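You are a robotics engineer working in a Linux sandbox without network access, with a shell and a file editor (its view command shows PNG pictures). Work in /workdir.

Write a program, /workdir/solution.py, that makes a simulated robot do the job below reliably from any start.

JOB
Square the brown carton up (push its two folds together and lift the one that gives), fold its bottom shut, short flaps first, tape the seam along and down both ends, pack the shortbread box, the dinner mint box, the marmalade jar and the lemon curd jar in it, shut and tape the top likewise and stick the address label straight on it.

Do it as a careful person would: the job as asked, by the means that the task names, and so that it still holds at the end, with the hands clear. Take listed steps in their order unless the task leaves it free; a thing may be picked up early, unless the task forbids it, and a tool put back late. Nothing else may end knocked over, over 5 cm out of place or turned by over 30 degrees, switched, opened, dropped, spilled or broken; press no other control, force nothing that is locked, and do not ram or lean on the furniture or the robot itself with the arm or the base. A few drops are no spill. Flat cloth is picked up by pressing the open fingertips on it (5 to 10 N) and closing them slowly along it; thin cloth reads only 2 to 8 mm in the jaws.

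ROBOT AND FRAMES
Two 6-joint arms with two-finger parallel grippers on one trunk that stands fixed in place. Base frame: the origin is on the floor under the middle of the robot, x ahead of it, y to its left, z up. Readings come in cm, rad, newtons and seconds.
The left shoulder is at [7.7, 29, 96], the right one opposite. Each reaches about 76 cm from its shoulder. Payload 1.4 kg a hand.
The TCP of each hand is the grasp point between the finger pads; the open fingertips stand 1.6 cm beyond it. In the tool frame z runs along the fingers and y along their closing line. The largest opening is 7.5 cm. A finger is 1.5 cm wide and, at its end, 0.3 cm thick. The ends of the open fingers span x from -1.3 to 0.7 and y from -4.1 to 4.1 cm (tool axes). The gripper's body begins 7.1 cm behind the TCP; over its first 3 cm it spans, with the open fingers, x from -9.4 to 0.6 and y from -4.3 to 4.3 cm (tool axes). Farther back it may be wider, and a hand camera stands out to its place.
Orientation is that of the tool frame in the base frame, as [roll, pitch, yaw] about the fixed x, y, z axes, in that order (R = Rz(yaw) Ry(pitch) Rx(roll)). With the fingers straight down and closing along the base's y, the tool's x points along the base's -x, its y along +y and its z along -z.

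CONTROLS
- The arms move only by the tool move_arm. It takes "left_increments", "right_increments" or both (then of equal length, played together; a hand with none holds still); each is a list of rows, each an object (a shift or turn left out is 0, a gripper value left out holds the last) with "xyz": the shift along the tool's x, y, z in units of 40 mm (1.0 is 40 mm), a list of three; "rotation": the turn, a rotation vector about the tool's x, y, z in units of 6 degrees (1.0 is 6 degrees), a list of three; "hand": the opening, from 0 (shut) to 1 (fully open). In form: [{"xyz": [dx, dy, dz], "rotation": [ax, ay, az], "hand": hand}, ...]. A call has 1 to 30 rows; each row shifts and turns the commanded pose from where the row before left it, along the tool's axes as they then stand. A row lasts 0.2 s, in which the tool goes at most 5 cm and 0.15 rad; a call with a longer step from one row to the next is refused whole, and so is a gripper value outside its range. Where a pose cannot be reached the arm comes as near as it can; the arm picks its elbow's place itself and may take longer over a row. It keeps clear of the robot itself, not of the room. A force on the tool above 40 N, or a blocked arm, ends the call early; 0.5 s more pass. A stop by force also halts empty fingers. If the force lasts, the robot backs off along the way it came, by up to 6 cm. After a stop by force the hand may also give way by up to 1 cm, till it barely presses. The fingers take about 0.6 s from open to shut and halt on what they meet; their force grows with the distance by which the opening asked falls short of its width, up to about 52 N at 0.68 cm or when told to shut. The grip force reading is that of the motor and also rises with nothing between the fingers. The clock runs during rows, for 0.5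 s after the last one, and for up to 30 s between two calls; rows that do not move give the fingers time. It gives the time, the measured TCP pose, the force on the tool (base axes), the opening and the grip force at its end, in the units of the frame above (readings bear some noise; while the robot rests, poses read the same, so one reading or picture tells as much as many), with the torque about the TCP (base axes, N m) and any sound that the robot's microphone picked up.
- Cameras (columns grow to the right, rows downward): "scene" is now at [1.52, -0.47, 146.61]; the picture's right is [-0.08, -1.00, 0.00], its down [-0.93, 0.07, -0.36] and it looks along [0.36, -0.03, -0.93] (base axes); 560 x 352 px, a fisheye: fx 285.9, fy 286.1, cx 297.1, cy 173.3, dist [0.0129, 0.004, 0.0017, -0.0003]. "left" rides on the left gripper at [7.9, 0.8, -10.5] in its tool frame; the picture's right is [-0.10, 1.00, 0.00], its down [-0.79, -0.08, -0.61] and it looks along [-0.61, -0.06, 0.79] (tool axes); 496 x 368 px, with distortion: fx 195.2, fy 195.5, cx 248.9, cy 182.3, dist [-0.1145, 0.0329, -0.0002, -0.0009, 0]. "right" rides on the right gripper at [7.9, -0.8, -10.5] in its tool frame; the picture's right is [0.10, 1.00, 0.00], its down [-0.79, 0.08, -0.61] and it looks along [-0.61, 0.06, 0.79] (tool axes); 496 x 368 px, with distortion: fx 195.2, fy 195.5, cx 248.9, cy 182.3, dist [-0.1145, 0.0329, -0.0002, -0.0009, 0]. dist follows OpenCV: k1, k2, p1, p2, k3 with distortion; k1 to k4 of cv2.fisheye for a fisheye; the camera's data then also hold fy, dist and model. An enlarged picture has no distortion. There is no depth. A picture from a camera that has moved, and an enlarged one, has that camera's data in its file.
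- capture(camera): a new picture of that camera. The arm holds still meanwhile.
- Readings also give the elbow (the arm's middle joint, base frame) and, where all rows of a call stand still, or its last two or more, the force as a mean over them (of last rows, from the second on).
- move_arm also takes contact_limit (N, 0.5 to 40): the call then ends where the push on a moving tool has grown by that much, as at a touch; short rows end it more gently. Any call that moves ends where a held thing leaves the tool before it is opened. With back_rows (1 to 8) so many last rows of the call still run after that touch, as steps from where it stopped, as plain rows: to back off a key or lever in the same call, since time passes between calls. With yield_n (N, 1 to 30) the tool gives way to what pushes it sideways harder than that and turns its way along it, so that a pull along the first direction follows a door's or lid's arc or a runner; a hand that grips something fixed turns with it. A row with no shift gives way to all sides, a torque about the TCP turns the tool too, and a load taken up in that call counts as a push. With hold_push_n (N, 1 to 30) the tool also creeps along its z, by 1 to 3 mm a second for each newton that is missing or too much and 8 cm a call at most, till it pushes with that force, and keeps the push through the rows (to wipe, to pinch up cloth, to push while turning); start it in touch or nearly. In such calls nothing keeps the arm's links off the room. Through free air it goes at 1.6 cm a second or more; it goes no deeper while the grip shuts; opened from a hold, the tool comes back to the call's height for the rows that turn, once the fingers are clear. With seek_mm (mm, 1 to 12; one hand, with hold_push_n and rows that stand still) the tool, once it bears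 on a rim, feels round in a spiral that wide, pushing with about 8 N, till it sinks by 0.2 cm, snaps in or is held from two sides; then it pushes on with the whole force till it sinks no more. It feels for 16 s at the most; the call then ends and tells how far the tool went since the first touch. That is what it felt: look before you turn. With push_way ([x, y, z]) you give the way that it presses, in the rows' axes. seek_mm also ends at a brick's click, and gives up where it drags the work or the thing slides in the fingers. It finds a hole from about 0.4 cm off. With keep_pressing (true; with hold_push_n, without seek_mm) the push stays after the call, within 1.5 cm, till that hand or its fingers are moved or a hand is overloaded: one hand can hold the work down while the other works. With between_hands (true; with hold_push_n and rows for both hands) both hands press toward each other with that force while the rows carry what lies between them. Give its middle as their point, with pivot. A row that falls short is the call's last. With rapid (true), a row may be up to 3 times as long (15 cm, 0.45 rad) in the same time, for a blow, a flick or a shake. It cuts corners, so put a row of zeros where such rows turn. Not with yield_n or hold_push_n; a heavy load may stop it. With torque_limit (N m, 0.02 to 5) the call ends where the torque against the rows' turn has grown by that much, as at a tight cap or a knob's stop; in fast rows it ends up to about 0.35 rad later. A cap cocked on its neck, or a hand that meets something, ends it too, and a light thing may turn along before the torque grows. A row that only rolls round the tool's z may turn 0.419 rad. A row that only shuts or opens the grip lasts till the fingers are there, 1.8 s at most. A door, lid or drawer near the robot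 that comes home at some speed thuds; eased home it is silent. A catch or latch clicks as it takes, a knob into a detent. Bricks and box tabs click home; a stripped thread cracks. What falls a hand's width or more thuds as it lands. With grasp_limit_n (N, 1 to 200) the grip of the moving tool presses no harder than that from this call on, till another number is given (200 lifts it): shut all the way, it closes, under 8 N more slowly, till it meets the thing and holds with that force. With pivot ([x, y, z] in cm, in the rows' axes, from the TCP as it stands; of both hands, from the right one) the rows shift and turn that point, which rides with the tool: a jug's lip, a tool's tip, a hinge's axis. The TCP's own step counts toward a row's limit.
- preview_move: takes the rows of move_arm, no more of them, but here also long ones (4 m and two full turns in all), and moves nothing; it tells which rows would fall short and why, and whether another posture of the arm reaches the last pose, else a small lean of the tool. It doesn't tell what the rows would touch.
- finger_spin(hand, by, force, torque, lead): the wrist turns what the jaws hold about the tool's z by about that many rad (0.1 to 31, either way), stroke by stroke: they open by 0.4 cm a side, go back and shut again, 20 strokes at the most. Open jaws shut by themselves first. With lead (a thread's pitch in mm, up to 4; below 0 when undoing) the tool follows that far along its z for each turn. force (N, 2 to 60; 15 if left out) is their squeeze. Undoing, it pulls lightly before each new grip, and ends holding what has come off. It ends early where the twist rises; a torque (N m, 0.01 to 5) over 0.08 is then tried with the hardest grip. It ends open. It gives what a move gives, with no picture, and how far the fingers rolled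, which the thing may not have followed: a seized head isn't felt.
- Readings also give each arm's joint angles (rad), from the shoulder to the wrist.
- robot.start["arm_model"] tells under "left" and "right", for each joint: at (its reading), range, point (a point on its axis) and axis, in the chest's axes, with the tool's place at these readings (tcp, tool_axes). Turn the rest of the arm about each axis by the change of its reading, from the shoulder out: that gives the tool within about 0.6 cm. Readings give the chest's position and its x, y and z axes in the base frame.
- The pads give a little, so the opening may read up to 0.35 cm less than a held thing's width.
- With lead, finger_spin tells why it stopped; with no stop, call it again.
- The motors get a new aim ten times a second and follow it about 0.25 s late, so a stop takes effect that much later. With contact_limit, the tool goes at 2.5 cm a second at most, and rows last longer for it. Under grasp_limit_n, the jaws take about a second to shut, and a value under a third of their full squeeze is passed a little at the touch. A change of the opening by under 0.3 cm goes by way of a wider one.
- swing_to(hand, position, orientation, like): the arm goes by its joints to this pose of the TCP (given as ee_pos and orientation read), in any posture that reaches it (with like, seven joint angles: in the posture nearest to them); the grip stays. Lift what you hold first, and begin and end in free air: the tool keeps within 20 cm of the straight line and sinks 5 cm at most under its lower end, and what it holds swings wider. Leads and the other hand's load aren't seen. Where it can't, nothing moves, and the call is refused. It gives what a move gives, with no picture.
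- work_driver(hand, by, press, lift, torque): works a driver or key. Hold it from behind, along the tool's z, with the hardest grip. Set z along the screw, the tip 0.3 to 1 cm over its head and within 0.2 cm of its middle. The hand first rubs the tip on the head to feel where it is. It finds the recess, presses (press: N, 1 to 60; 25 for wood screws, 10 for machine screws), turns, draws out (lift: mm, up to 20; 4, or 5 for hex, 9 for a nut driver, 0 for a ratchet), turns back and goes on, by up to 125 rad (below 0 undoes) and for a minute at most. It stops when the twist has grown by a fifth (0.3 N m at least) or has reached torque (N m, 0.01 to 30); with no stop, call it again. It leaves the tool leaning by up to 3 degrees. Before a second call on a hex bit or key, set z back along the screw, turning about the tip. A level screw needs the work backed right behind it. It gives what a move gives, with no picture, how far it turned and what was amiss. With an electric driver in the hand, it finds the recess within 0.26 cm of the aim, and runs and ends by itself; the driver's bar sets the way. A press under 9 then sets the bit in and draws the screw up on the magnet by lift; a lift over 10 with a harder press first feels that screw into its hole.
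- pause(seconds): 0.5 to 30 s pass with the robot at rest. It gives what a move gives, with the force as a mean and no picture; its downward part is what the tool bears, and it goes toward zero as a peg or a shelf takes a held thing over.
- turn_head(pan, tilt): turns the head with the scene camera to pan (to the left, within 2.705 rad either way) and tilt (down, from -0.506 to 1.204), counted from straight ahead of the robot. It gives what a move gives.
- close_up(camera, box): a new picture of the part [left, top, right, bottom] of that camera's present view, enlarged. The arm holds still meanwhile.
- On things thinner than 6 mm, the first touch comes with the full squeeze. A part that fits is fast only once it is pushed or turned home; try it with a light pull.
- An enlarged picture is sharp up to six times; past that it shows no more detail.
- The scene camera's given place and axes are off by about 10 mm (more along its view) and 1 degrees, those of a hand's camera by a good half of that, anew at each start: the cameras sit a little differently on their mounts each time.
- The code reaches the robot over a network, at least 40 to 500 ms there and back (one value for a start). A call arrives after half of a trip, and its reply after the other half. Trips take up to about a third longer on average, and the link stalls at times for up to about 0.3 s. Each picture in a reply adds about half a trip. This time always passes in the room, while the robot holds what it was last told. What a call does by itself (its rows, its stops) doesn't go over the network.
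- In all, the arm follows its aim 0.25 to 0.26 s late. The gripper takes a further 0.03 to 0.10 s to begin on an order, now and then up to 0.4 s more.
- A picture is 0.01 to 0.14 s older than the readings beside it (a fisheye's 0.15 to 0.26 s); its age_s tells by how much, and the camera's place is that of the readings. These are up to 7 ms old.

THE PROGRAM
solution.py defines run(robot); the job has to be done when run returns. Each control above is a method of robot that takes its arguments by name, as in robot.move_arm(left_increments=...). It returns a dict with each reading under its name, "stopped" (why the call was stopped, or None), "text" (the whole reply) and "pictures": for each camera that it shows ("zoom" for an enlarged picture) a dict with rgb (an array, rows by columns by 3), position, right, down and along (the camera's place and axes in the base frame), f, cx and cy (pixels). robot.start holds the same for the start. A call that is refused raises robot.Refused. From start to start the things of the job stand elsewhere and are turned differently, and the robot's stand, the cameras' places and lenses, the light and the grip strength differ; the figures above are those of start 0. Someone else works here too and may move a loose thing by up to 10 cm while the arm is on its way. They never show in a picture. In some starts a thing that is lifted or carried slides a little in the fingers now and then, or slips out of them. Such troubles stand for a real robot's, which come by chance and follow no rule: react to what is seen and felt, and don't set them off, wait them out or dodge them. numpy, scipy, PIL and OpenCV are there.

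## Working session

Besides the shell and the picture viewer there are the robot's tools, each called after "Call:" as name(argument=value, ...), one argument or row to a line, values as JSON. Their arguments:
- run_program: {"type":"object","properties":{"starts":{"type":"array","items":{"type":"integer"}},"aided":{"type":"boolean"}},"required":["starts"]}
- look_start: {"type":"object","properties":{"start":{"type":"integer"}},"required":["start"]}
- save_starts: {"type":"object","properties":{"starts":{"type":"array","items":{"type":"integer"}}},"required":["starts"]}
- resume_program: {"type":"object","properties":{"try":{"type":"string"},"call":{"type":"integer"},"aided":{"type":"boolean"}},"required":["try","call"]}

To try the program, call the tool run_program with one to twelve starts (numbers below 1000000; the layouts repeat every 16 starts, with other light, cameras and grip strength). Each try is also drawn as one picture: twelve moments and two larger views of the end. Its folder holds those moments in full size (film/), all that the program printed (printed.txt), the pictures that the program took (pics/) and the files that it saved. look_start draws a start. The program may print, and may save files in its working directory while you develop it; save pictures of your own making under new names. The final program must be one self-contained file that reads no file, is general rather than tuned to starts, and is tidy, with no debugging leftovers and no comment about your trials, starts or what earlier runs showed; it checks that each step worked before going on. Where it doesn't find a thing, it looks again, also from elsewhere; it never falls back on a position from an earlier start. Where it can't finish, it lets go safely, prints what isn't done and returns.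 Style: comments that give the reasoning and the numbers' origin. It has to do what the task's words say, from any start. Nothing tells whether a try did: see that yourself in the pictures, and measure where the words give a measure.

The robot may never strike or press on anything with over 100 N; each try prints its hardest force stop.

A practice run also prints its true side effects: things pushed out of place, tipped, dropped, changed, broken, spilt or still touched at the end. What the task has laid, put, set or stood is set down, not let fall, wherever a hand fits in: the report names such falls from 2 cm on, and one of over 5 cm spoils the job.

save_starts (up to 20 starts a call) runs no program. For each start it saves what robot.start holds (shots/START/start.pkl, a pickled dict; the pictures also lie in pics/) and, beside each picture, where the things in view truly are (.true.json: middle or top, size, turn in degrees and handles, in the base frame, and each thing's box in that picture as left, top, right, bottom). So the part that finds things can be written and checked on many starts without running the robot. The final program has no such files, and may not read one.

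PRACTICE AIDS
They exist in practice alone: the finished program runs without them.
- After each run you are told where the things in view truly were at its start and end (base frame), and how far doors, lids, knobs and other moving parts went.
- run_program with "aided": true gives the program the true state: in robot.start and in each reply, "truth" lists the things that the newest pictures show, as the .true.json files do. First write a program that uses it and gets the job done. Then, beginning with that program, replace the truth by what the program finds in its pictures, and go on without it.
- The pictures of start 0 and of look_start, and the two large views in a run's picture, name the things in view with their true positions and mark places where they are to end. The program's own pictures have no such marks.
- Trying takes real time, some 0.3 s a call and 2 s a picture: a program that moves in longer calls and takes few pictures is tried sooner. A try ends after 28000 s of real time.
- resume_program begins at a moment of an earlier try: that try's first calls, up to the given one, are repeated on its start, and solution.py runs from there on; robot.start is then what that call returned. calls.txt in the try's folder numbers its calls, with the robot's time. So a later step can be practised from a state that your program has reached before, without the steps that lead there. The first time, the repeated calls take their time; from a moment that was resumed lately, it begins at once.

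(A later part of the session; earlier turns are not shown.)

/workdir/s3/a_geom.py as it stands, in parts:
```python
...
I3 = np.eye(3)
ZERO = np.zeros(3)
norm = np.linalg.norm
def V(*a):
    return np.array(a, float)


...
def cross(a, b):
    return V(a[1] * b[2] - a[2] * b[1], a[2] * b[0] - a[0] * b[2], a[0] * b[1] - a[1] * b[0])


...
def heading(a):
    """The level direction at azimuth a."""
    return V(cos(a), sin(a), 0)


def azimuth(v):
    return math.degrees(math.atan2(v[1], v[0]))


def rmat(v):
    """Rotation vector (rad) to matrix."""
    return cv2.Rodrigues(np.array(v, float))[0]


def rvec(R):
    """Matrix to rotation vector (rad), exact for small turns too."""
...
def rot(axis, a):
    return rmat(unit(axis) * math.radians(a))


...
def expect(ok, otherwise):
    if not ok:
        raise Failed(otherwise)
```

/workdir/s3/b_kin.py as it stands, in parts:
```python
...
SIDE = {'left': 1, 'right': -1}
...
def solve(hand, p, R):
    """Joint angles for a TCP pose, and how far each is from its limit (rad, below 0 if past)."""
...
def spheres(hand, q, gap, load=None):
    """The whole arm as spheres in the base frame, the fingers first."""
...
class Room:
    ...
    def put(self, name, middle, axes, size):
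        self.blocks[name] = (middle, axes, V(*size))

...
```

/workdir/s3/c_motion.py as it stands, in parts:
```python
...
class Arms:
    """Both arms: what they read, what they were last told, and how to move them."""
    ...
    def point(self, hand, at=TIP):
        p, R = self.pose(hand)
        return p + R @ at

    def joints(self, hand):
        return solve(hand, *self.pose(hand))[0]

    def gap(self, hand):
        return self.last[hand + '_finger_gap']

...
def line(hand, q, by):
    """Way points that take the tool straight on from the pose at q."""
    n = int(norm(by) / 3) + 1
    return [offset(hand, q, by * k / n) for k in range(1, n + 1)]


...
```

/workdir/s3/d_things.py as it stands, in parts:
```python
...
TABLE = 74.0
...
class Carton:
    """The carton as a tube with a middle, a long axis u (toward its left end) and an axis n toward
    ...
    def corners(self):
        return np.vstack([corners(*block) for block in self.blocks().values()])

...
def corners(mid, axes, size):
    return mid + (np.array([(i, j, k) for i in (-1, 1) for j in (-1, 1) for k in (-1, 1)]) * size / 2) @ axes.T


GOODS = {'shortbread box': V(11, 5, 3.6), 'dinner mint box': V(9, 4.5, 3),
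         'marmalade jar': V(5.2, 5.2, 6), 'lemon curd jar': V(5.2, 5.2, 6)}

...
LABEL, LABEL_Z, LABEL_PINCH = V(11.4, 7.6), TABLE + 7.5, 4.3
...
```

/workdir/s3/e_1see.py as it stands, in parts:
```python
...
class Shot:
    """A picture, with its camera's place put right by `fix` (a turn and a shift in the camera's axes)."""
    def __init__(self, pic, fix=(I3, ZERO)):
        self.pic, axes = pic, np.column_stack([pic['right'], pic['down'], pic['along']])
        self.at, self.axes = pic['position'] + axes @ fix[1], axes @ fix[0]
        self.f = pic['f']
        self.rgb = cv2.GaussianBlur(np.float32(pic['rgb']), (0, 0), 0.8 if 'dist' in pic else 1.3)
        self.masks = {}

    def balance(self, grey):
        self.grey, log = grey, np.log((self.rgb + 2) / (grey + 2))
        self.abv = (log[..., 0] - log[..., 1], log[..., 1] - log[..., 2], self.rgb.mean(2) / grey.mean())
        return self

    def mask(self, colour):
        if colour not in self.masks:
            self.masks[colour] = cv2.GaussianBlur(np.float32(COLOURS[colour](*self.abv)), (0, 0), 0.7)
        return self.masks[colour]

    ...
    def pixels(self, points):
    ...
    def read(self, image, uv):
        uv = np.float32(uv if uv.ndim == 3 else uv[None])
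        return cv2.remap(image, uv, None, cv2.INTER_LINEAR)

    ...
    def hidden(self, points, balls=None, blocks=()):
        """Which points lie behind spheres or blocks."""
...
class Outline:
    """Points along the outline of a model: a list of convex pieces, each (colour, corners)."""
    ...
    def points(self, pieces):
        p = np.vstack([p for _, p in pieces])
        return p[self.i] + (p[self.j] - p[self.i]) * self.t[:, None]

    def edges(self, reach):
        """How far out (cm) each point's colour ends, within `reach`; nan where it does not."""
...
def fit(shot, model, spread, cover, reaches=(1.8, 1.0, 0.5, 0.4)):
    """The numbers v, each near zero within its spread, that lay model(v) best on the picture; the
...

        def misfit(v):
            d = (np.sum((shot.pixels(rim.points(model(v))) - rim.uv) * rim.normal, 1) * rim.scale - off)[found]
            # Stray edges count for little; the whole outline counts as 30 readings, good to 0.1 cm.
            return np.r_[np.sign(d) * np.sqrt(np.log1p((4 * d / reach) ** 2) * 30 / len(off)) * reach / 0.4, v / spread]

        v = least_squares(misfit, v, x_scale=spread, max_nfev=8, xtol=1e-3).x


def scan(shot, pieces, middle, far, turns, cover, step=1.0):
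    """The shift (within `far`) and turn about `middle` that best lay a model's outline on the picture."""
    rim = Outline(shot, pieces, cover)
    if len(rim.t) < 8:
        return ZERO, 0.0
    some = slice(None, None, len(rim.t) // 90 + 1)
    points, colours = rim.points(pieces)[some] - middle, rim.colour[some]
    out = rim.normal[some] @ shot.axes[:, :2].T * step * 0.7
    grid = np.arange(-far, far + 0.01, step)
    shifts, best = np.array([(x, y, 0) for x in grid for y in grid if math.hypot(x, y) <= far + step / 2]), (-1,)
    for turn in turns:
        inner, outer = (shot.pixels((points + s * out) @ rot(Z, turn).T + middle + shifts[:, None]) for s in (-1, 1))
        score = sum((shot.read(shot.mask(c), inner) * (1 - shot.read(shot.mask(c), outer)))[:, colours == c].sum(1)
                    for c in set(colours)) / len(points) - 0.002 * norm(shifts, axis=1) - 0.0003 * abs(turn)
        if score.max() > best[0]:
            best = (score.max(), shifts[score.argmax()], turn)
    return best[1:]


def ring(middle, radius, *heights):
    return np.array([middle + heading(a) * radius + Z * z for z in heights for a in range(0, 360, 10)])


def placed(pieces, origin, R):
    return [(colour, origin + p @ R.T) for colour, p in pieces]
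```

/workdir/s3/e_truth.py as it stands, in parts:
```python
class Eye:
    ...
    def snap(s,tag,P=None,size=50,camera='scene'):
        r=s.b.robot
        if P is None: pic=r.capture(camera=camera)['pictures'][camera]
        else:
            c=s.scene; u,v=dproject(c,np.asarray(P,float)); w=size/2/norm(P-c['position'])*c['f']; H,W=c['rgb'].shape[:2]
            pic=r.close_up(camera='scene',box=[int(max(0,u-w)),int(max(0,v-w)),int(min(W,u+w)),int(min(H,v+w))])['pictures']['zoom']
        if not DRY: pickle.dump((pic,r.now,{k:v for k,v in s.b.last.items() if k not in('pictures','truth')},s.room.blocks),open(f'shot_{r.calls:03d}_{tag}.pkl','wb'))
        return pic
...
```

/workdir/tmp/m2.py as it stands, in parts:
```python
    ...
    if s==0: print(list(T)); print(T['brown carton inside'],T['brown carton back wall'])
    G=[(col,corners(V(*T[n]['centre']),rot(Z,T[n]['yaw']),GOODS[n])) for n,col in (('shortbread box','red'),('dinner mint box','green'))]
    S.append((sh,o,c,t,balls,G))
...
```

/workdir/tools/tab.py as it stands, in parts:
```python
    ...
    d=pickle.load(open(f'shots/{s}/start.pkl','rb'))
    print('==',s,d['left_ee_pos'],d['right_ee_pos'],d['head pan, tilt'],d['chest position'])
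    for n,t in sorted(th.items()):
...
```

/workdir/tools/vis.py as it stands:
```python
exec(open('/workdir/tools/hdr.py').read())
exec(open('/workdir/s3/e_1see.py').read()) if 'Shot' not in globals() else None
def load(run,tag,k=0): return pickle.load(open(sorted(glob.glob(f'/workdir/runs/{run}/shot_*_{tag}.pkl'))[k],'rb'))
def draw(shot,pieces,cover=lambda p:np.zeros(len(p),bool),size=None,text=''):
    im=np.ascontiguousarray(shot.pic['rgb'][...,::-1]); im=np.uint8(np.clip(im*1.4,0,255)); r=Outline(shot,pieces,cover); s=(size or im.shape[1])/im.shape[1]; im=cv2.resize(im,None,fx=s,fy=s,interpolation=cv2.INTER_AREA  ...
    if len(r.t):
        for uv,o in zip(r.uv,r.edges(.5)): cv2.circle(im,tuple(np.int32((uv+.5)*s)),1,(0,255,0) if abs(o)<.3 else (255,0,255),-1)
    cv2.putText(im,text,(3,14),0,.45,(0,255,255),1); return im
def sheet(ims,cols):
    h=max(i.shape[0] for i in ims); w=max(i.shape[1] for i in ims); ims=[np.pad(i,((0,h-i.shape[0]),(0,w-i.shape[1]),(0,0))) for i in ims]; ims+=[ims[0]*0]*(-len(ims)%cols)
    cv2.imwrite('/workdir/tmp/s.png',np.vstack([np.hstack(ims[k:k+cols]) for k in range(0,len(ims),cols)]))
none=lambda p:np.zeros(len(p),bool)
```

View /workdir/tmp/s.png

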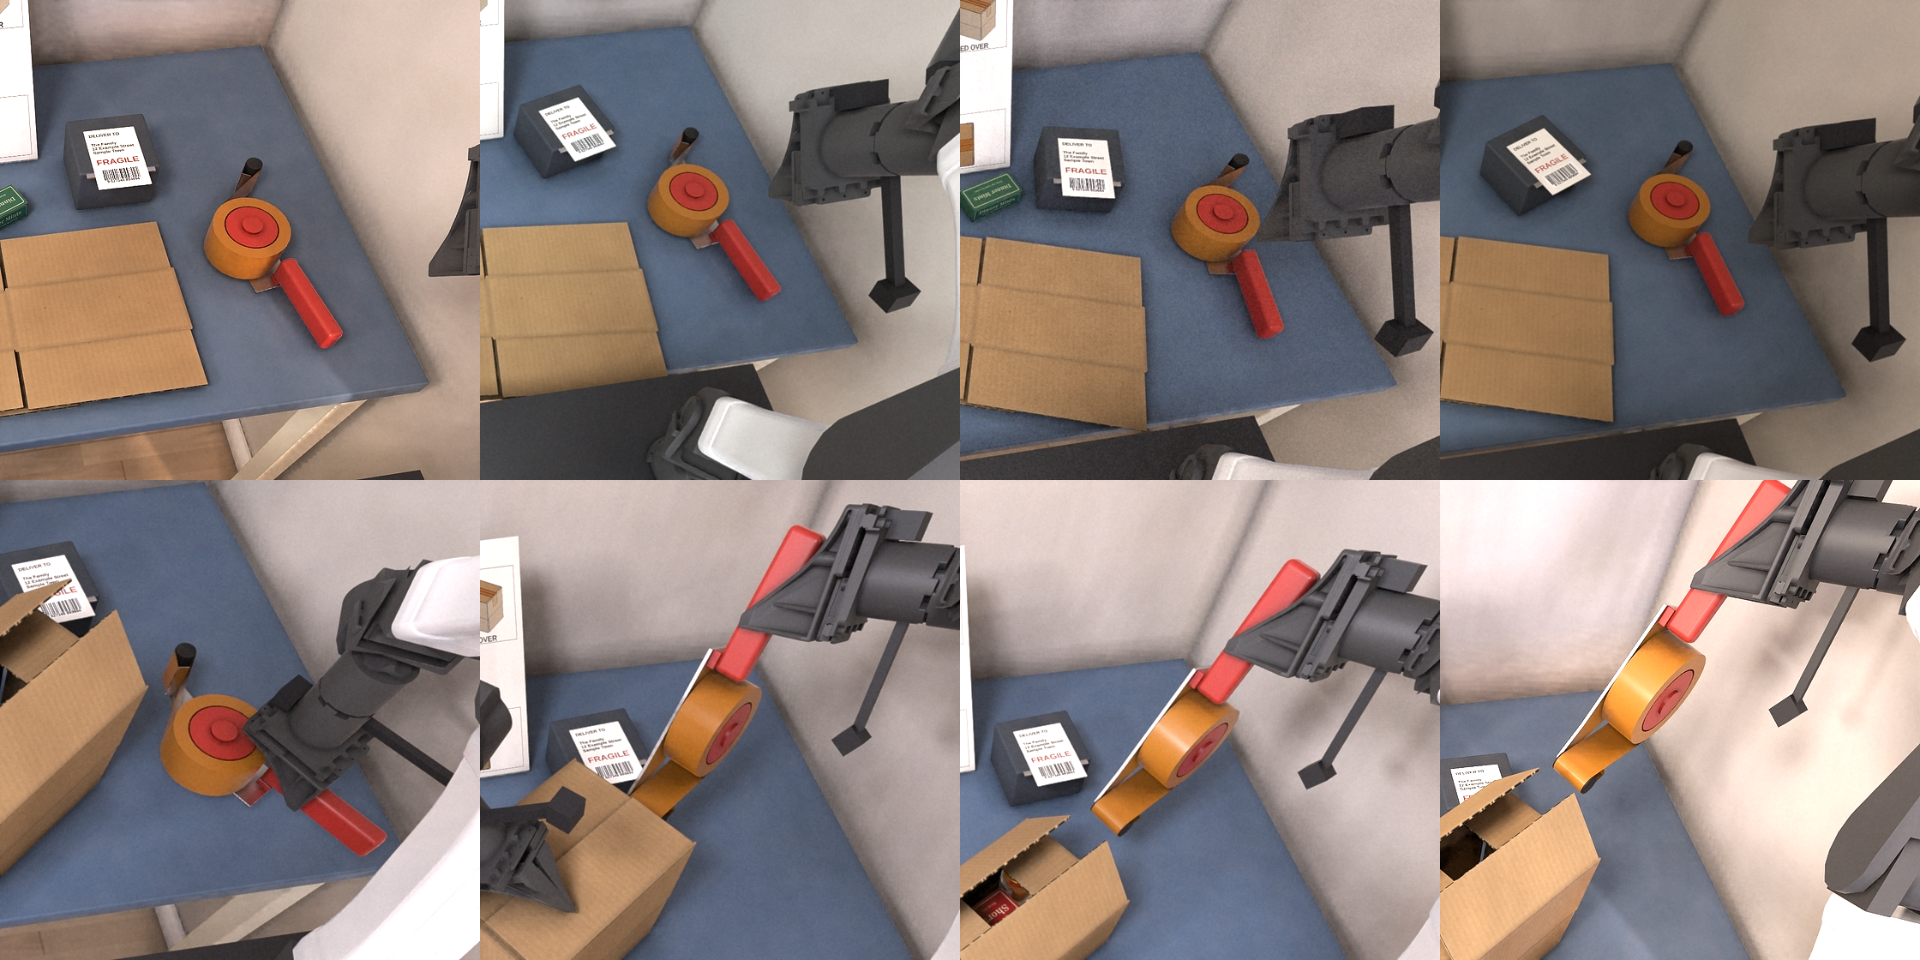

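```bash
cd /workdir && cat > s3/e_2eye.py <<'E'


DECK = (V(3.55, 0.1, 88.5), I3, V(23.5, 84, 0))  # the top of the robot's own trunk
TABLE_SIZE = V(70.3, 100.9, 3)
GOODS_LOOK = {
    'shortbread box': [('red', corners(ZERO, I3, GOODS['shortbread box']))],
    'dinner mint box': [('green', corners(ZERO, I3, GOODS['dinner mint box']))],
    'marmalade jar': [('gold', ring(ZERO, 2.5, 3)), ('other', ring(ZERO, 2.6, -3, 2))],
    'lemon curd jar': [('white', ring(ZERO, 2.5, 3)), ('other', ring(ZERO, 2.6, -3, 2))],
}
LABEL_LOOK = [('white', corners(ZERO, I3, V(*LABEL, 0)))]
HUB = V(-10.6, 5.7, 0)
GUN_LOOK = [('roll', ring(HUB, 5.7, -2.4, 2.4)), ('red', ring(HUB, 3.8, 2.5)),
            ('red', corners(V(-23, 3.3, 0), I3, V(12.6, 2.8, 2.4)))]


class Eye:
    """Finds things with the head's camera, which stays where `calibrate` turns it."""

    def __init__(self, arms):
        self.b, self.room = arms, arms.room
        self.fix, self.view = (I3, ZERO), None

    def overview(self):
        shot = Shot(self.b.robot.capture(camera='scene')['pictures']['scene'], self.fix)
        deck = np.array([(x, y, DECK[0][2]) for x in (7, 9, 11, 13) for y in range(-18, 19, 3)])
        self.view = shot.balance(self.view.grey if self.view else np.median(shot.read(shot.rgb, shot.pixels(deck))[0], 0))
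        return self.view

    def close_up(self, at, size):
        """An enlarged picture, `size` cm across, round a point."""
        view = self.view
        half = size / 2 / norm(at - view.at) * view.f
        mid = np.clip(view.pixels(at), half, V(*view.rgb.shape[1::-1]) - half)
        box = [int(k) for k in np.r_[mid - half, mid + half]]
        return Shot(self.b.robot.close_up(camera='scene', box=box)['pictures']['zoom'], self.fix).balance(view.grey)

    def cover(self, shot, *but):
        """A test for points that the robot hides, or any thing whose name does not begin as in `but`."""
        b = self.b
        balls = np.vstack([spheres(h, b.joints(h), b.gap(h)) for h in SIDE]) + (0, 0, 0, 0.8)
        blocks = [k for name, k in self.room.blocks.items() if not name.startswith(but + ('table', 'wall', 'deck'))]
        deck = (DECK[0] - Z, I3, DECK[2] + V(1.4, 1.4, 1))
        return lambda points: shot.hidden(points, balls, blocks + [deck])

    def calibrate(self):
        """Find the table, and put the camera's place right by the known outlines of table and trunk."""
        self.b.robot.turn_head(pan=-0.15, tilt=1.1)
        shot = self.overview()
        cover, mid = self.cover(shot), V(57, -16, TABLE - 1.5)
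        mid += scan(shot, [('blue', corners(mid, I3, TABLE_SIZE))], mid, 24, [0], cover, 2.0)[0]

        def model(v):
            pieces = [('black', corners(*DECK)), ('blue', corners(mid + V(v[6], v[7], 0), I3, TABLE_SIZE))]
            return [(colour, (p - shot.at - shot.axes @ v[:3]) @ rmat(shot.axes @ v[3:6]) + shot.at) for colour, p in pieces]

        v, support, _ = fit(shot, model, V(1, 1, 1.5, 0.017, 0.017, 0.017, 5, 5), cover, (4, 3, 2, 1.2, 0.8, 0.5, 0.4))
        note('calibrated', v[:3], np.degrees(v[3:6]), mid[:2] + v[6:], support)
        expect(support > 0.5, 'the table was not found')
        self.fix, mid = (rmat(v[3:6]), v[:3]), mid + V(v[6], v[7], 0)
        self.view = Shot(shot.pic, self.fix).balance(shot.grey)
        self.front, self.side, _ = corner = mid - TABLE_SIZE / 2
        # The table stands in a corner, with a leaflet along its back and a counter on its left.
        for name, at, size in (('table', (30, 50, -2), (60, 102, 10)), ('wall', (20, -7, 29), (110, 10, 100)),
                               ('wall 2', (45, 121, 29), (34, 36, 60)), ('wall 3', (54, 59, 24), (8, 100, 60))):
            self.room.put(name, corner + at, I3, size)

    def spots(self, colour, z, radius, *but):
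        """The three likeliest places over the table for a patch of a colour at height z."""
        shot = self.view
        x, y = np.meshgrid(np.arange(self.front, self.front + 56, 0.5), np.arange(self.side, self.side + 101, 0.5))
        grid = np.dstack([x, y, np.full_like(x, z)])
        seen = shot.read(shot.mask(colour), shot.pixels(grid))
        seen *= ~self.cover(shot, *but)(grid.reshape(-1, 3) - Z * (z - TABLE - 0.5) * 0).reshape(x.shape)
        score = cv2.GaussianBlur(seen, (0, 0), radius) - cv2.GaussianBlur(seen, (0, 0), radius * 3)
        for _ in range(3):
            k = np.unravel_index(score.argmax(), score.shape)
            yield grid[k]
            score[norm(grid - grid[k], axis=2) < 2 * radius] = -1

    def settle(self, shot, pieces, origin, R, cover, far=0.0, turns=(0,)):
        """Fit a rigid thing that lies on the table: how well, where, and its axes."""
        if far:
            middle = np.vstack([p for _, p in placed(pieces, origin, R)]).mean(0)
            shift, turn = scan(shot, placed(pieces, origin, R), middle, far, turns, cover)
            origin, R = middle + shift + rot(Z, turn) @ (origin - middle), rot(Z, turn) @ R
        pose = lambda v: (origin + V(v[0], v[1], 0), rot(Z, v[2]) @ R)
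        v, support, length = fit(shot, lambda v: placed(pieces, *pose(v)), V(3, 3, 15), cover, (1.2, 0.7, 0.4))
        return (support * min(1, length / 12), *pose(v))
E
cat > tools/eye.py <<'E'
exec(open('/workdir/tools/vis.py').read())
exec(open('/workdir/s3/e_2eye.py').read())
import builtins
def note(*a): builtins.print(*[round(float(x),2) if isinstance(x,(float,np.floating)) else x for x in a])
class Play:
    def __init__(s,rd): s.start={k:(np.array(v) if isinstance(v,list) else v) for k,v in rd.items()}; s.pic=None
    def capture(s,camera): return {'pictures':{camera:s.pic}}
    def close_up(s,**k): return {'pictures':{'zoom':s.zoom}}
    def turn_head(s,**k): pass
def eye_for(run):
    p,T,rd,bl=load(run,'all'); r=Play(rd); r.pic=p; b=Arms(r); e=Eye(b); e.calibrate(); return e,T
def use(e,rec):
    p,T,rd,bl=rec; e.b.last=Play(rd).start; e.b.robot.zoom=p; e.b.robot.pic=p; return T
def flat_truth(T):
    w=T['brown carton inside']; n=-heading(w['yaw']+90); u=cross(n,Z); return Carton(V(*w['top'][:2],TABLE+.68)-4.5*n-8.5*u,u,n,2.)
E
grep -n "class Room" -A45 s3/b_kin.py; cat tools/hdr.py
cat > tmp/m4.py <<'E'
exec(open('/workdir/tools/eye.py').read())
np.set_printoptions(precision=2)
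for s in range(8):
    t0=time.time(); e,T=eye_for(f'042_start{s}'); t1=time.time()
    out=[]
    for n,look in list(GOODS_LOOK.items())+[('address label',LABEL_LOOK)]:
        c=V(*T[n]['centre']); R=rot(Z,T[n]['yaw']+90*(n[0]=='a')); q,p,R2=e.settle(e.view,look,c,R,e.cover(e.view)); out+=[n[:4],round(q,1),(p-c)[:2]]
    c=flat_truth(T); q,p,R=e.settle(e.view,[('card',c.corners()-c.mid)],c.mid,I3,e.cover(e.view)); note('   ',*out,'flat',q,(p-c.mid)[:2],azimuth(R[:,0]),t1-t0)
E
python3 tmp/m4.py
```

```text
95:class Room:
96-    """Named blocks (middle, axes, size) that the arms keep clear of."""
97-
98-    def __init__(self):
99-        # The robot's own deck and the pole that carries its head.
100-        self.blocks = {'deck': (V(4.5, 0, 84), I3, V(24, 86, 10)), 'pole': (V(-4, 0, 120), I3, V(6, 6, 70))}
101-
102-    def put(self, name, middle, axes, size):
103-        self.blocks[name] = (middle, axes, V(*size))
104-
105-    def drop(self, prefix):
106-        self.blocks = {k: v for k, v in self.blocks.items() if not k.startswith(prefix)}
107-
108-    def gauge(self, touch=(), ignore=(), others=None):
109-        """A function that gives each sphere's clearance. Fingers may meet the blocks in touch."""
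110-        names = [k for k in self.blocks if not k.startswith(tuple(ignore))]
111-        middle, axes, size = (np.array([self.blocks[k][i] for k in names]) for i in range(3))
112-        free = np.array([k.startswith(tuple(touch)) for k in names])
113-
114-        def clearance(s):
115-            d = np.abs((s[None, :, :3] - middle[:, None]) @ axes) - size[:, None] / 2
116-            d = norm(np.maximum(d, 0), axis=2) + np.minimum(d.max(2), 0)
117-            d[free, :N_FINGER] = 99
118-            d = d.min(0)
119-            if others is not None:
120-                d = np.minimum(d, (norm(s[:, None, :3] - others[:, :3], axis=2) - others[:, 3]).min(1))
121-            return d - s[:, 3]
122-        return clearance
123-
124-
125-def fit_pose(hand, point, at, R0, gauge=None, gap=0.0, weight=I3, room=1.0, spare=0.12, load=None):
126-    """The joint angles that put the tool point `at` on `point`, turned as near R0 as the joint
127-    limits (with `spare` rad left) and the obstacles (with `room` cm left) allow. `weight` says
128-    how much a turn about each of its rows counts. Also returns the worst shortfall."""
129-    def state(v):
130-        R = rmat(v) @ R0
131-        q, slack = solve(hand, point - R @ at, R)
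132-        short = [10 * np.maximum(0, spare - slack)]
133-        if gauge:
134-            short.append(np.maximum(0, room - gauge(spheres(hand, q, gap, load))))
135-        return q, np.concatenate(short)
136-
137-    q, short = state(ZERO)
138-    if short.max() > 0:
139-        v = least_squares(lambda v: np.r_[weight @ v, 4 * state(v)[1]], ZERO, max_nfev=40, xtol=1e-4).x
140-        q, short = state(v)
import os,sys,pickle,json,glob,importlib.util,numpy as np
os.environ["DRY"]="1"; os.chdir('/workdir/tmp')
sp=importlib.util.spec_from_file_location('sol','/workdir/solution.py'); S=importlib.util.module_from_spec(sp); sys.modules['sol']=S; sp.loader.exec_module(S)
globals().update({k:v for k,v in S.__dict__.items() if not k.startswith('__')})
class R0: start=pickle.load(open('/workdir/shots/0/start.pkl','rb')); Refused=Exception; st=None
def truth(n): return {t['name']:t for t in json.load(open(f'/workdir/shots/{n}/pics/000_scene.true.json'))['things']}
calibrated [-0.76  0.63 -0.05] [-0.63  0.45  0.07] [65.09 -8.54] 0.82
    shor 1.0 [0.2  0.34] dinn 0.9 [0.05 0.01] marm 0.7 [-0.03  0.51] lemo 0.7 [-0.15  0.56] addr 0.8 [ 0.09 -0.18] flat 0.84 [0.24 0.05] 0.04 0.1
calibrated [-0.43  0.59 -0.84] [-0.24 -0.2   0.06] [50.24 -8.43] 0.87
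    shor 1.0 [0.1  0.26] dinn 0.9 [-0.23  0.24] marm 1.0 [-0.12  0.38] lemo 0.7 [-0.02  0.51] addr 0.9 [-0.04 -0.1 ] flat 0.92 [-0.08  0.18] 0.96 0.12
calibrated [-0.05  0.93 -2.47] [-0.04  0.39 -0.38] [ 55.38 -18.57] 0.66
    shor 1.0 [0.02 0.43] dinn 0.7 [0.08 0.41] marm 1.0 [-0.15  0.22] lemo 0.8 [-0.01  0.44] addr 0.8 [ 0.   -0.29] flat 0.88 [-0.16 -0.12] 0.44 0.15
calibrated [-0.51  0.79  1.52] [-0.58 -0.86 -0.06] [ 60.03 -13.61] 0.87
    shor 0.7 [-0.08  0.41] dinn 0.9 [0.23 0.17] marm 0.7 [0.04 0.34] lemo 0.7 [-0.07  0.53] addr 0.8 [-0.01 -0.24] flat 0.88 [ 0.02 -0.12] -0.34 0.15
calibrated [-0.   -0.55 -1.52] [0.22 0.51 0.11] [ 50.54 -13.43] 0.78
    shor 0.9 [0.33 0.43] dinn 0.8 [0.65 0.05] marm 0.7 [0.54 0.51] lemo 0.8 [0.32 0.48] addr 0.9 [ 0.56 -0.2 ] flat 0.91 [0.25 0.05] 0.14 0.12
calibrated [-0.29  0.14  0.22] [-0.01  0.12  0.17] [ 55.2 -23.6] 0.76
    shor 0.9 [0.19 0.05] dinn 0.7 [ 0.26 -0.24] marm 0.9 [-0.11  0.17] lemo 0.8 [0.06 0.15] addr 0.7 [-0.02 -0.45] flat 0.85 [ 0.05 -0.19] -0.3 0.17
calibrated [-0.01 -0.29 -1.26] [0.15 0.44 0.48] [58.9  -8.32] 0.76
    shor 0.8 [-1.02  0.64] dinn 0.8 [-1.21  0.42] marm 0.9 [-1.13  0.69] lemo 0.7 [-1.14  0.58] addr 0.7 [-1.12  0.19] flat 0.85 [-1.    0.27] 0.26 0.17
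calibrated [ 0.02  1.34 -2.69] [-0.31  0.45 -1.05] [ 54.85 -18.48] 0.7
    shor 1.0 [-0.67  0.5 ] dinn 0.6 [-0.62  0.6 ] marm 1.0 [-0.86  0.34] lemo 0.9 [-0.92  0.63] addr 0.6 [-0.5  -0.11] flat 0.95 [-0.65 -0.07] 0.13 0.16
```

```bash
cd /workdir && cat > tmp/m5.py <<'E'
exec(open('/workdir/tools/eye.py').read())
np.set_printoptions(precision=2)
ims=[]
for s in (6,7,4,1):
    e,T=eye_for(f'042_start{s}'); sh=e.view; print(sh.pic['f'],sh.pic['fy'],sh.pic['cx'],sh.pic['cy'],sh.pic['dist'],sh.pic['position'],e.b.last['chest position'],e.b.last['chest axes'],e.b.last['head pan, tilt'])
    P=[('black',corners(*DECK)),('blue',corners(V(e.front,e.side,TABLE-3)+TABLE_SIZE/2,I3,TABLE_SIZE))]
    im=draw(sh,P,e.cover(sh),900); r=Outline(sh,P,e.cover(sh))
    for uv,n,o,sc in zip(r.uv,r.normal,r.edges(1.),r.scale):
        if o==o: cv2.line(im,tuple(np.int32((uv+.5)*900/560)),tuple(np.int32((uv+.5+n*o/sc*15)*900/560)),(0,0,255),1)
    ims.append(im)
sheet(ims,2)
E
python3 tmp/m5.py
```

```text
calibrated [-0.01 -0.29 -1.26] [0.15 0.44 0.48] [58.9  -8.32] 0.76
285.9 286.1 297.1 173.3 [ 0.01  0.    0.   -0.  ] [  2.33  -1.04 147.28] [ 0. -0. 96.] [[1. 0. 0.]
 [0. 1. 0.]
 [0. 0. 1.]] [-0.15  1.1 ]
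calibrated [ 0.02  1.34 -2.69] [-0.31  0.45 -1.05] [ 54.85 -18.48] 0.7
285.9 286.1 297.1 173.3 [ 0.01  0.    0.   -0.  ] [  2.32  -1.06 147.28] [ 0.02 -0.   96.  ] [[1. 0. 0.]
 [0. 1. 0.]
 [0. 0. 1.]] [-0.15  1.1 ]
calibrated [-0.   -0.55 -1.52] [0.22 0.51 0.11] [ 50.54 -13.43] 0.78
285.9 286.1 297.1 173.3 [ 0.01  0.    0.   -0.  ] [  2.32  -1.04 147.27] [-0.01 -0.01 96.  ] [[1. 0. 0.]
 [0. 1. 0.]
 [0. 0. 1.]] [-0.15  1.1 ]
calibrated [-0.43  0.59 -0.84] [-0.24 -0.2   0.06] [50.24 -8.43] 0.87
285.9 286.1 297.1 173.3 [ 0.01  0.    0.   -0.  ] [  2.32  -1.04 147.27] [ 0.01  0.02 96.01] [[1. 0. 0.]
 [0. 1. 0.]
 [0. 0. 1.]] [-0.15  1.1 ]
```

View /workdir/tmp/s.png

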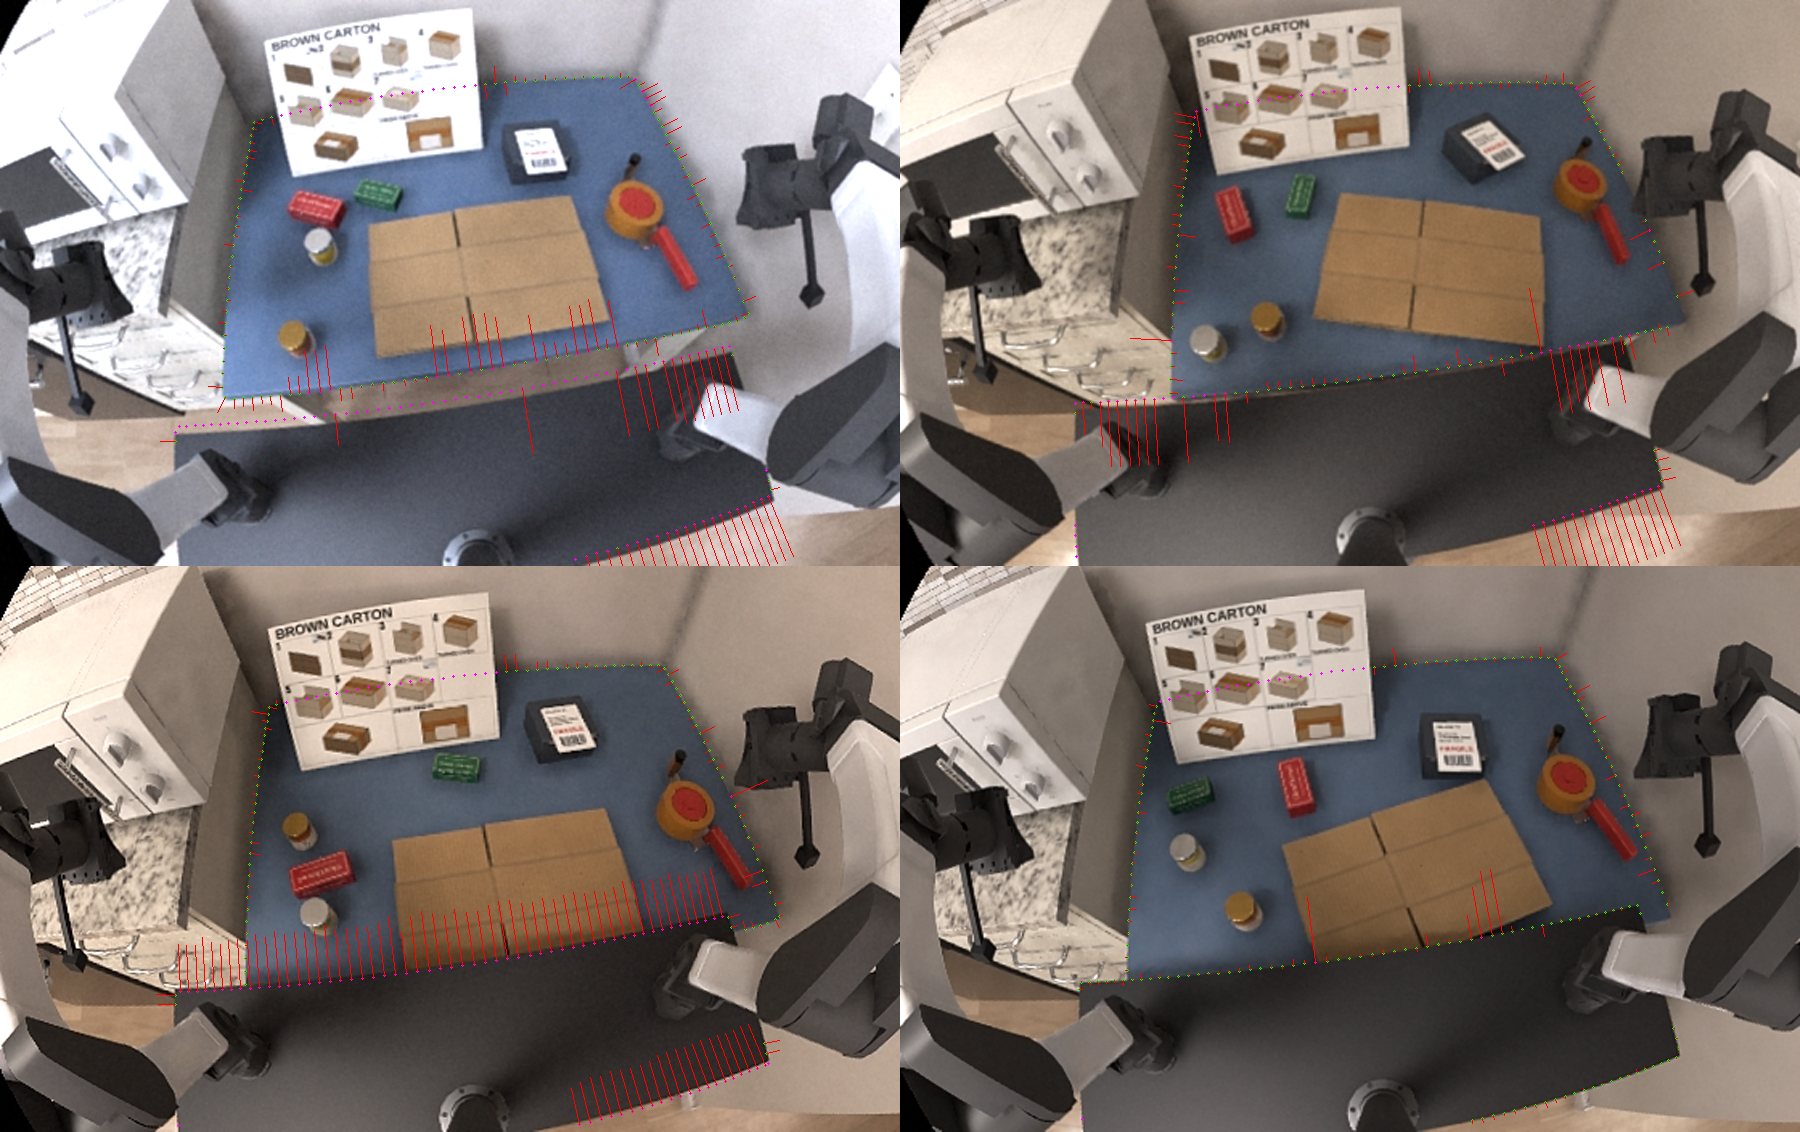

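```bash
cd /workdir && python3 - <<'E'
s=open('s3/e_1see.py').read()
a=s.index("        def misfit(v):"); b=s.index("def scan(")
s=s[:a]+'''        def misfit(v):
            return (np.sum((shot.pixels(rim.points(model(v))) - rim.uv) * rim.normal, 1) * rim.scale - off)[found]

        d, step = misfit(v), np.zeros(len(v))
        slopes = np.column_stack([(misfit(v + k * 0.01) - d) / 0.01 for k in np.diag(spread)])
        # Stray edges count for less and less. The whole outline counts as 30 readings, good to 0.1 cm.
        for width in reach * V(1, 0.5, 0.35, 0.25, 0.25, 0.25):
            weighted = slopes.T * (3000 / len(off) / (1 + ((d + slopes @ step) / width) ** 2))
            step = -np.linalg.solve(weighted @ slopes + np.eye(len(v)), weighted @ d + v / spread)
        v = v + step * spread


'''+s[b:]
open('s3/e_1see.py','w').write(s)
E
python3 tmp/m4.py
```

```text
calibrated [-0.75  0.62 -0.05] [-0.63  0.45  0.07] [65.09 -8.55] 0.82
    shor 1.0 [0.2  0.34] dinn 0.9 [0.05 0.01] marm 0.7 [-0.01  0.58] lemo 0.7 [-0.12  0.57] addr 0.9 [ 0.1  -0.16] flat 0.84 [0.23 0.06] 0.07 0.07
calibrated [-0.44  0.59 -0.84] [-0.24 -0.2   0.06] [50.24 -8.43] 0.87
    shor 1.0 [0.1  0.26] dinn 0.9 [-0.23  0.24] marm 1.0 [-0.08  0.4 ] lemo 0.8 [0.08 0.64] addr 0.9 [-0.01 -0.11] flat 0.92 [-0.08  0.18] 0.97 0.07
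calibrated [ 0.    0.74 -2.52] [-0.2   0.37 -0.36] [ 55.07 -18.58] 0.67
    shor 1.0 [-0.01  0.4 ] dinn 0.8 [-0.04  0.38] marm 1.0 [-0.15  0.21] lemo 0.8 [0.02 0.44] addr 0.8 [-0.   -0.32] flat 0.89 [-0.22 -0.15] 0.4 0.07
calibrated [-0.54  0.78  1.52] [-0.59 -0.85 -0.06] [ 60.03 -13.62] 0.87
    shor 0.7 [-0.09  0.44] dinn 0.9 [0.21 0.18] marm 0.6 [0.44 0.45] lemo 0.7 [0.3  0.78] addr 0.8 [ 0.   -0.25] flat 0.86 [ 0.02 -0.12] -0.34 0.07
calibrated [-0.01 -0.54 -1.5 ] [0.22 0.58 0.07] [ 50.55 -13.56] 0.78
    shor 0.9 [0.29 0.32] dinn 0.8 [0.63 0.01] marm 1.0 [0.72 0.58] lemo 0.9 [0.27 0.4 ] addr 0.9 [ 0.57 -0.26] flat 0.91 [ 0.23 -0.06] 0.18 0.06
calibrated [-0.31  0.14  0.23] [-0.02  0.13  0.17] [ 55.21 -23.6 ] 0.76
    shor 0.9 [0.18 0.05] dinn 0.7 [ 0.25 -0.24] marm 1.0 [-0.09  0.17] lemo 0.8 [0.06 0.15] addr 0.8 [ 0.01 -0.42] flat 0.85 [ 0.05 -0.19] -0.3 0.07
calibrated [ 0.01 -0.26 -1.2 ] [0.25 0.18 0.33] [59.27 -7.83] 0.66
    shor 0.8 [-0.88  1.08] dinn 0.8 [-1.04  0.87] marm 0.8 [-1.06  1.02] lemo 0.7 [-1.03  0.97] addr 0.8 [-0.89  0.52] flat 0.88 [-0.81  0.61] 0.45 0.06
calibrated [ 0.02  1.33 -2.69] [-0.32  0.45 -1.06] [ 54.83 -18.48] 0.7
    shor 1.0 [-0.67  0.5 ] dinn 0.7 [-0.64  0.63] marm 1.0 [-0.87  0.35] lemo 0.9 [-0.94  0.63] addr 0.8 [-0.45 -0.18] flat 0.94 [-0.66 -0.07] 0.14 0.06
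```

```bash
cd /workdir && python3 - <<'E'
s=open('s3/e_2eye.py').read()
s=s.replace("return lambda points: shot.hidden(points, balls, blocks + [deck])","return lambda p: shot.hidden(p, balls, blocks) | (p[:, 2] < 83) & shot.hidden(p, blocks=[deck])")
open('s3/e_2eye.py','w').write(s)
E
python3 tmp/m4.py; for r in runs/0[45]*; do ls $r/shot_*_all.pkl 2>/dev/null; done | tr '\n' ' '
```

```text
calibrated [-0.75  0.62 -0.05] [-0.63  0.45  0.07] [65.09 -8.55] 0.82
    shor 1.0 [0.2  0.34] dinn 0.9 [0.05 0.01] marm 0.7 [-0.01  0.58] lemo 0.7 [-0.12  0.57] addr 0.9 [ 0.1  -0.16] flat 0.84 [0.23 0.06] 0.07 0.08
calibrated [-0.44  0.59 -0.84] [-0.24 -0.2   0.06] [50.24 -8.43] 0.87
    shor 1.0 [0.1  0.26] dinn 0.9 [-0.23  0.24] marm 1.0 [-0.08  0.4 ] lemo 0.8 [0.08 0.64] addr 0.9 [-0.01 -0.11] flat 0.92 [-0.08  0.18] 0.97 0.07
calibrated [-0.13  0.9  -2.46] [-0.08  0.41 -0.37] [ 55.27 -18.55] 0.71
    shor 1.0 [0.   0.45] dinn 0.8 [-0.02  0.44] marm 1.0 [-0.13  0.27] lemo 0.8 [0.03 0.49] addr 0.8 [-0.01 -0.32] flat 0.88 [-0.19 -0.09] 0.42 0.07
calibrated [-0.54  0.78  1.52] [-0.59 -0.85 -0.06] [ 60.03 -13.62] 0.87
    shor 0.7 [-0.09  0.44] dinn 0.9 [0.21 0.18] marm 0.6 [0.44 0.45] lemo 0.7 [0.3  0.78] addr 0.8 [ 0.   -0.25] flat 0.86 [ 0.02 -0.12] -0.34 0.07
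calibrated [-0.07  0.04 -1.63] [0.32 0.58 0.09] [ 50.13 -13.46] 0.88
    shor 0.9 [-0.17  0.42] dinn 0.8 [0.15 0.11] marm 0.9 [0.29 0.68] lemo 0.9 [-0.17  0.49] addr 0.9 [ 0.09 -0.14] flat 0.9 [-0.23  0.09] 0.17 0.07
calibrated [-0.31  0.14  0.23] [-0.02  0.13  0.17] [ 55.21 -23.6 ] 0.76
    shor 0.9 [0.18 0.05] dinn 0.7 [ 0.25 -0.24] marm 1.0 [-0.09  0.17] lemo 0.8 [0.06 0.15] addr 0.8 [ 0.01 -0.42] flat 0.85 [ 0.05 -0.19] -0.3 0.07
calibrated [-0.12 -1.15 -0.76] [0.22 0.46 0.55] [59.98 -8.41] 0.83
    shor 0.8 [0.12 0.52] dinn 0.8 [-0.08  0.31] marm 0.9 [-0.05  0.59] lemo 0.7 [-0.04  0.45] addr 0.8 [-0.05 -0.02] flat 0.86 [0.09 0.16] 0.19 0.07
calibrated [-0.05  0.9  -2.33] [-0.21  0.43 -1.  ] [ 55.53 -18.46] 0.76
    shor 1.0 [0.04 0.5 ] dinn 0.6 [0.06 0.59] marm 1.0 [-0.16  0.33] lemo 0.8 [-0.24  0.62] addr 0.8 [ 0.2 -0.2] flat 0.95 [ 0.02 -0.06] 0.06 0.07
runs/041_start0/shot_002_all.pkl runs/042_start0/shot_003_all.pkl runs/042_start1/shot_003_all.pkl runs/042_start2/shot_003_all.pkl runs/042_start3/shot_003_all.pkl runs/042_start4/shot_003_all.pkl runs/042_start5/shot_003_all.pkl runs/042_start6/shot_003_all.pkl runs/042_start7/shot_003_all.pkl runs/043_start0/shot_003_all.pkl runs/043_start2/shot_003_all.pkl runs/045_start0/shot_003_all.pkl runs/045_start6/shot_003_all.pkl runs/046_start0/shot_003_all.pkl runs/046_start6/shot_003_all.pkl runs/049_start0/shot_003_all.pkl runs/049_start2/shot_003_all.pkl runs/049_start3/shot_003_all.pkl runs/049_start7/shot_003_all.pkl runs/053_start0/shot_003_all.pkl runs/053_start2/shot_003_all.pkl runs/053_start3/shot_003_all.pkl runs/053_start7/shot_003_all.pkl runs/055_start3/shot_003_all.pkl runs/056_start3/shot_003_all.pkl runs/057_start3/shot_003_all.pkl 
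```

```bash
cd /workdir && cat > tmp/m6.py <<'E'
exec(open('/workdir/tools/eye.py').read())
np.set_printoptions(precision=2)
note=lambda *a:None
recs=[load(f'042_start{s}','all') for s in range(8)]
def errs(g,show=False):
    global DECK,TABLE_SIZE
    DECK=(V(3.55+g[0],.1+g[1],88.5),I3,V(23.5+g[2],84+g[3],0)); TABLE_SIZE=V(70.3+g[4],100.9+g[5],3); out=[]; fx=[]
    for s in range(8):
        e,T=eye_for(f'042_start{s}'); o=[]
        for n,look in list(GOODS_LOOK.items())[:2]+[('address label',LABEL_LOOK)]:
            c=V(*T[n]['centre']); R=rot(Z,T[n]['yaw']+90*(n[0]=='a')); q,p,R2=e.settle(e.view,look,c,R,e.cover(e.view)); o+=list((p-c)[:2])
        c=flat_truth(T); q,p,R=e.settle(e.view,[('card',c.corners()-c.mid)],c.mid,I3,e.cover(e.view)); o+=list((p-c.mid)[:2])
        P=[('black',corners(*DECK)),('blue',corners(V(e.front,e.side,TABLE-3)+TABLE_SIZE/2,I3,TABLE_SIZE))]; r=Outline(e.view,P,e.cover(e.view)); off=r.edges(.6)
        out.append(o); fx.append(np.r_[e.fix[1],np.degrees(rvec(e.fix[0])),np.nanmedian(abs(off)),e.front,e.side])
    return np.array(out),np.array(fx)
for g in (V(0,0,0,0,0,0),V(0,0,-.3,-1,-.8,-1.1),V(0,-.1,-.3,-1,-.3,-1.1),V(0,-.1,0,-.5,-.3,-1.1),V(0,-.1,0,-1.5,-.3,-1.1)):
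    o,fx=errs(g); print(g,'mean',o.mean(0),'sd',o.std(0),'\n   fix',fx.mean(0)[:7],fx.std(0)[:6])
E
python3 tmp/m6.py
```

```text
[0. 0. 0. 0. 0. 0.] mean [ 0.05  0.37  0.05  0.2   0.04 -0.2  -0.01  0.  ] sd [0.12 0.15 0.15 0.24 0.08 0.12 0.14 0.13] 
   fix [-0.3   0.35 -0.79 -0.15  0.18 -0.06  0.04] [0.24 0.64 1.26 0.32 0.45 0.43]
[ 0.   0.  -0.3 -1.  -0.8 -1.1] mean [-0.49  0.2  -0.58  0.13 -0.56  0.16 -0.36  0.08] sd [0.04 0.09 0.13 0.17 0.08 0.06 0.21 0.14] 
   fix [-0.26  0.61 -0.1  -0.21  0.15 -0.06  0.04] [0.24 0.63 1.25 0.32 0.47 0.43]
[ 0.  -0.1 -0.3 -1.  -0.3 -1.1] mean [-0.4   0.08 -0.48 -0.01 -0.47 -0.02 -0.33 -0.05] sd [0.09 0.12 0.14 0.2  0.08 0.08 0.22 0.14] 
   fix [-0.18  0.77 -0.1  -0.05  0.18 -0.05  0.05] [0.28 0.59 1.25 0.34 0.46 0.43]
[ 0.  -0.1  0.  -0.5 -0.3 -1.1] mean [-0.42 -0.   -0.51 -0.11 -0.45 -0.12 -0.32 -0.14] sd [0.16 0.2  0.2  0.16 0.07 0.14 0.26 0.2 ] 
   fix [-0.28  0.36 -0.23 -0.33  0.31 -0.07  0.07] [0.35 0.71 1.18 0.38 0.51 0.44]
[ 0.  -0.1  0.  -1.5 -0.3 -1.1] mean [-0.39  0.37 -0.48  0.28 -0.44  0.27 -0.3   0.25] sd [0.19 0.14 0.2  0.16 0.08 0.16 0.28 0.19] 
   fix [-0.62  0.54 -0.2  -0.23  0.27 -0.05  0.08] [0.33 0.75 1.24 0.34 0.52 0.46]
```

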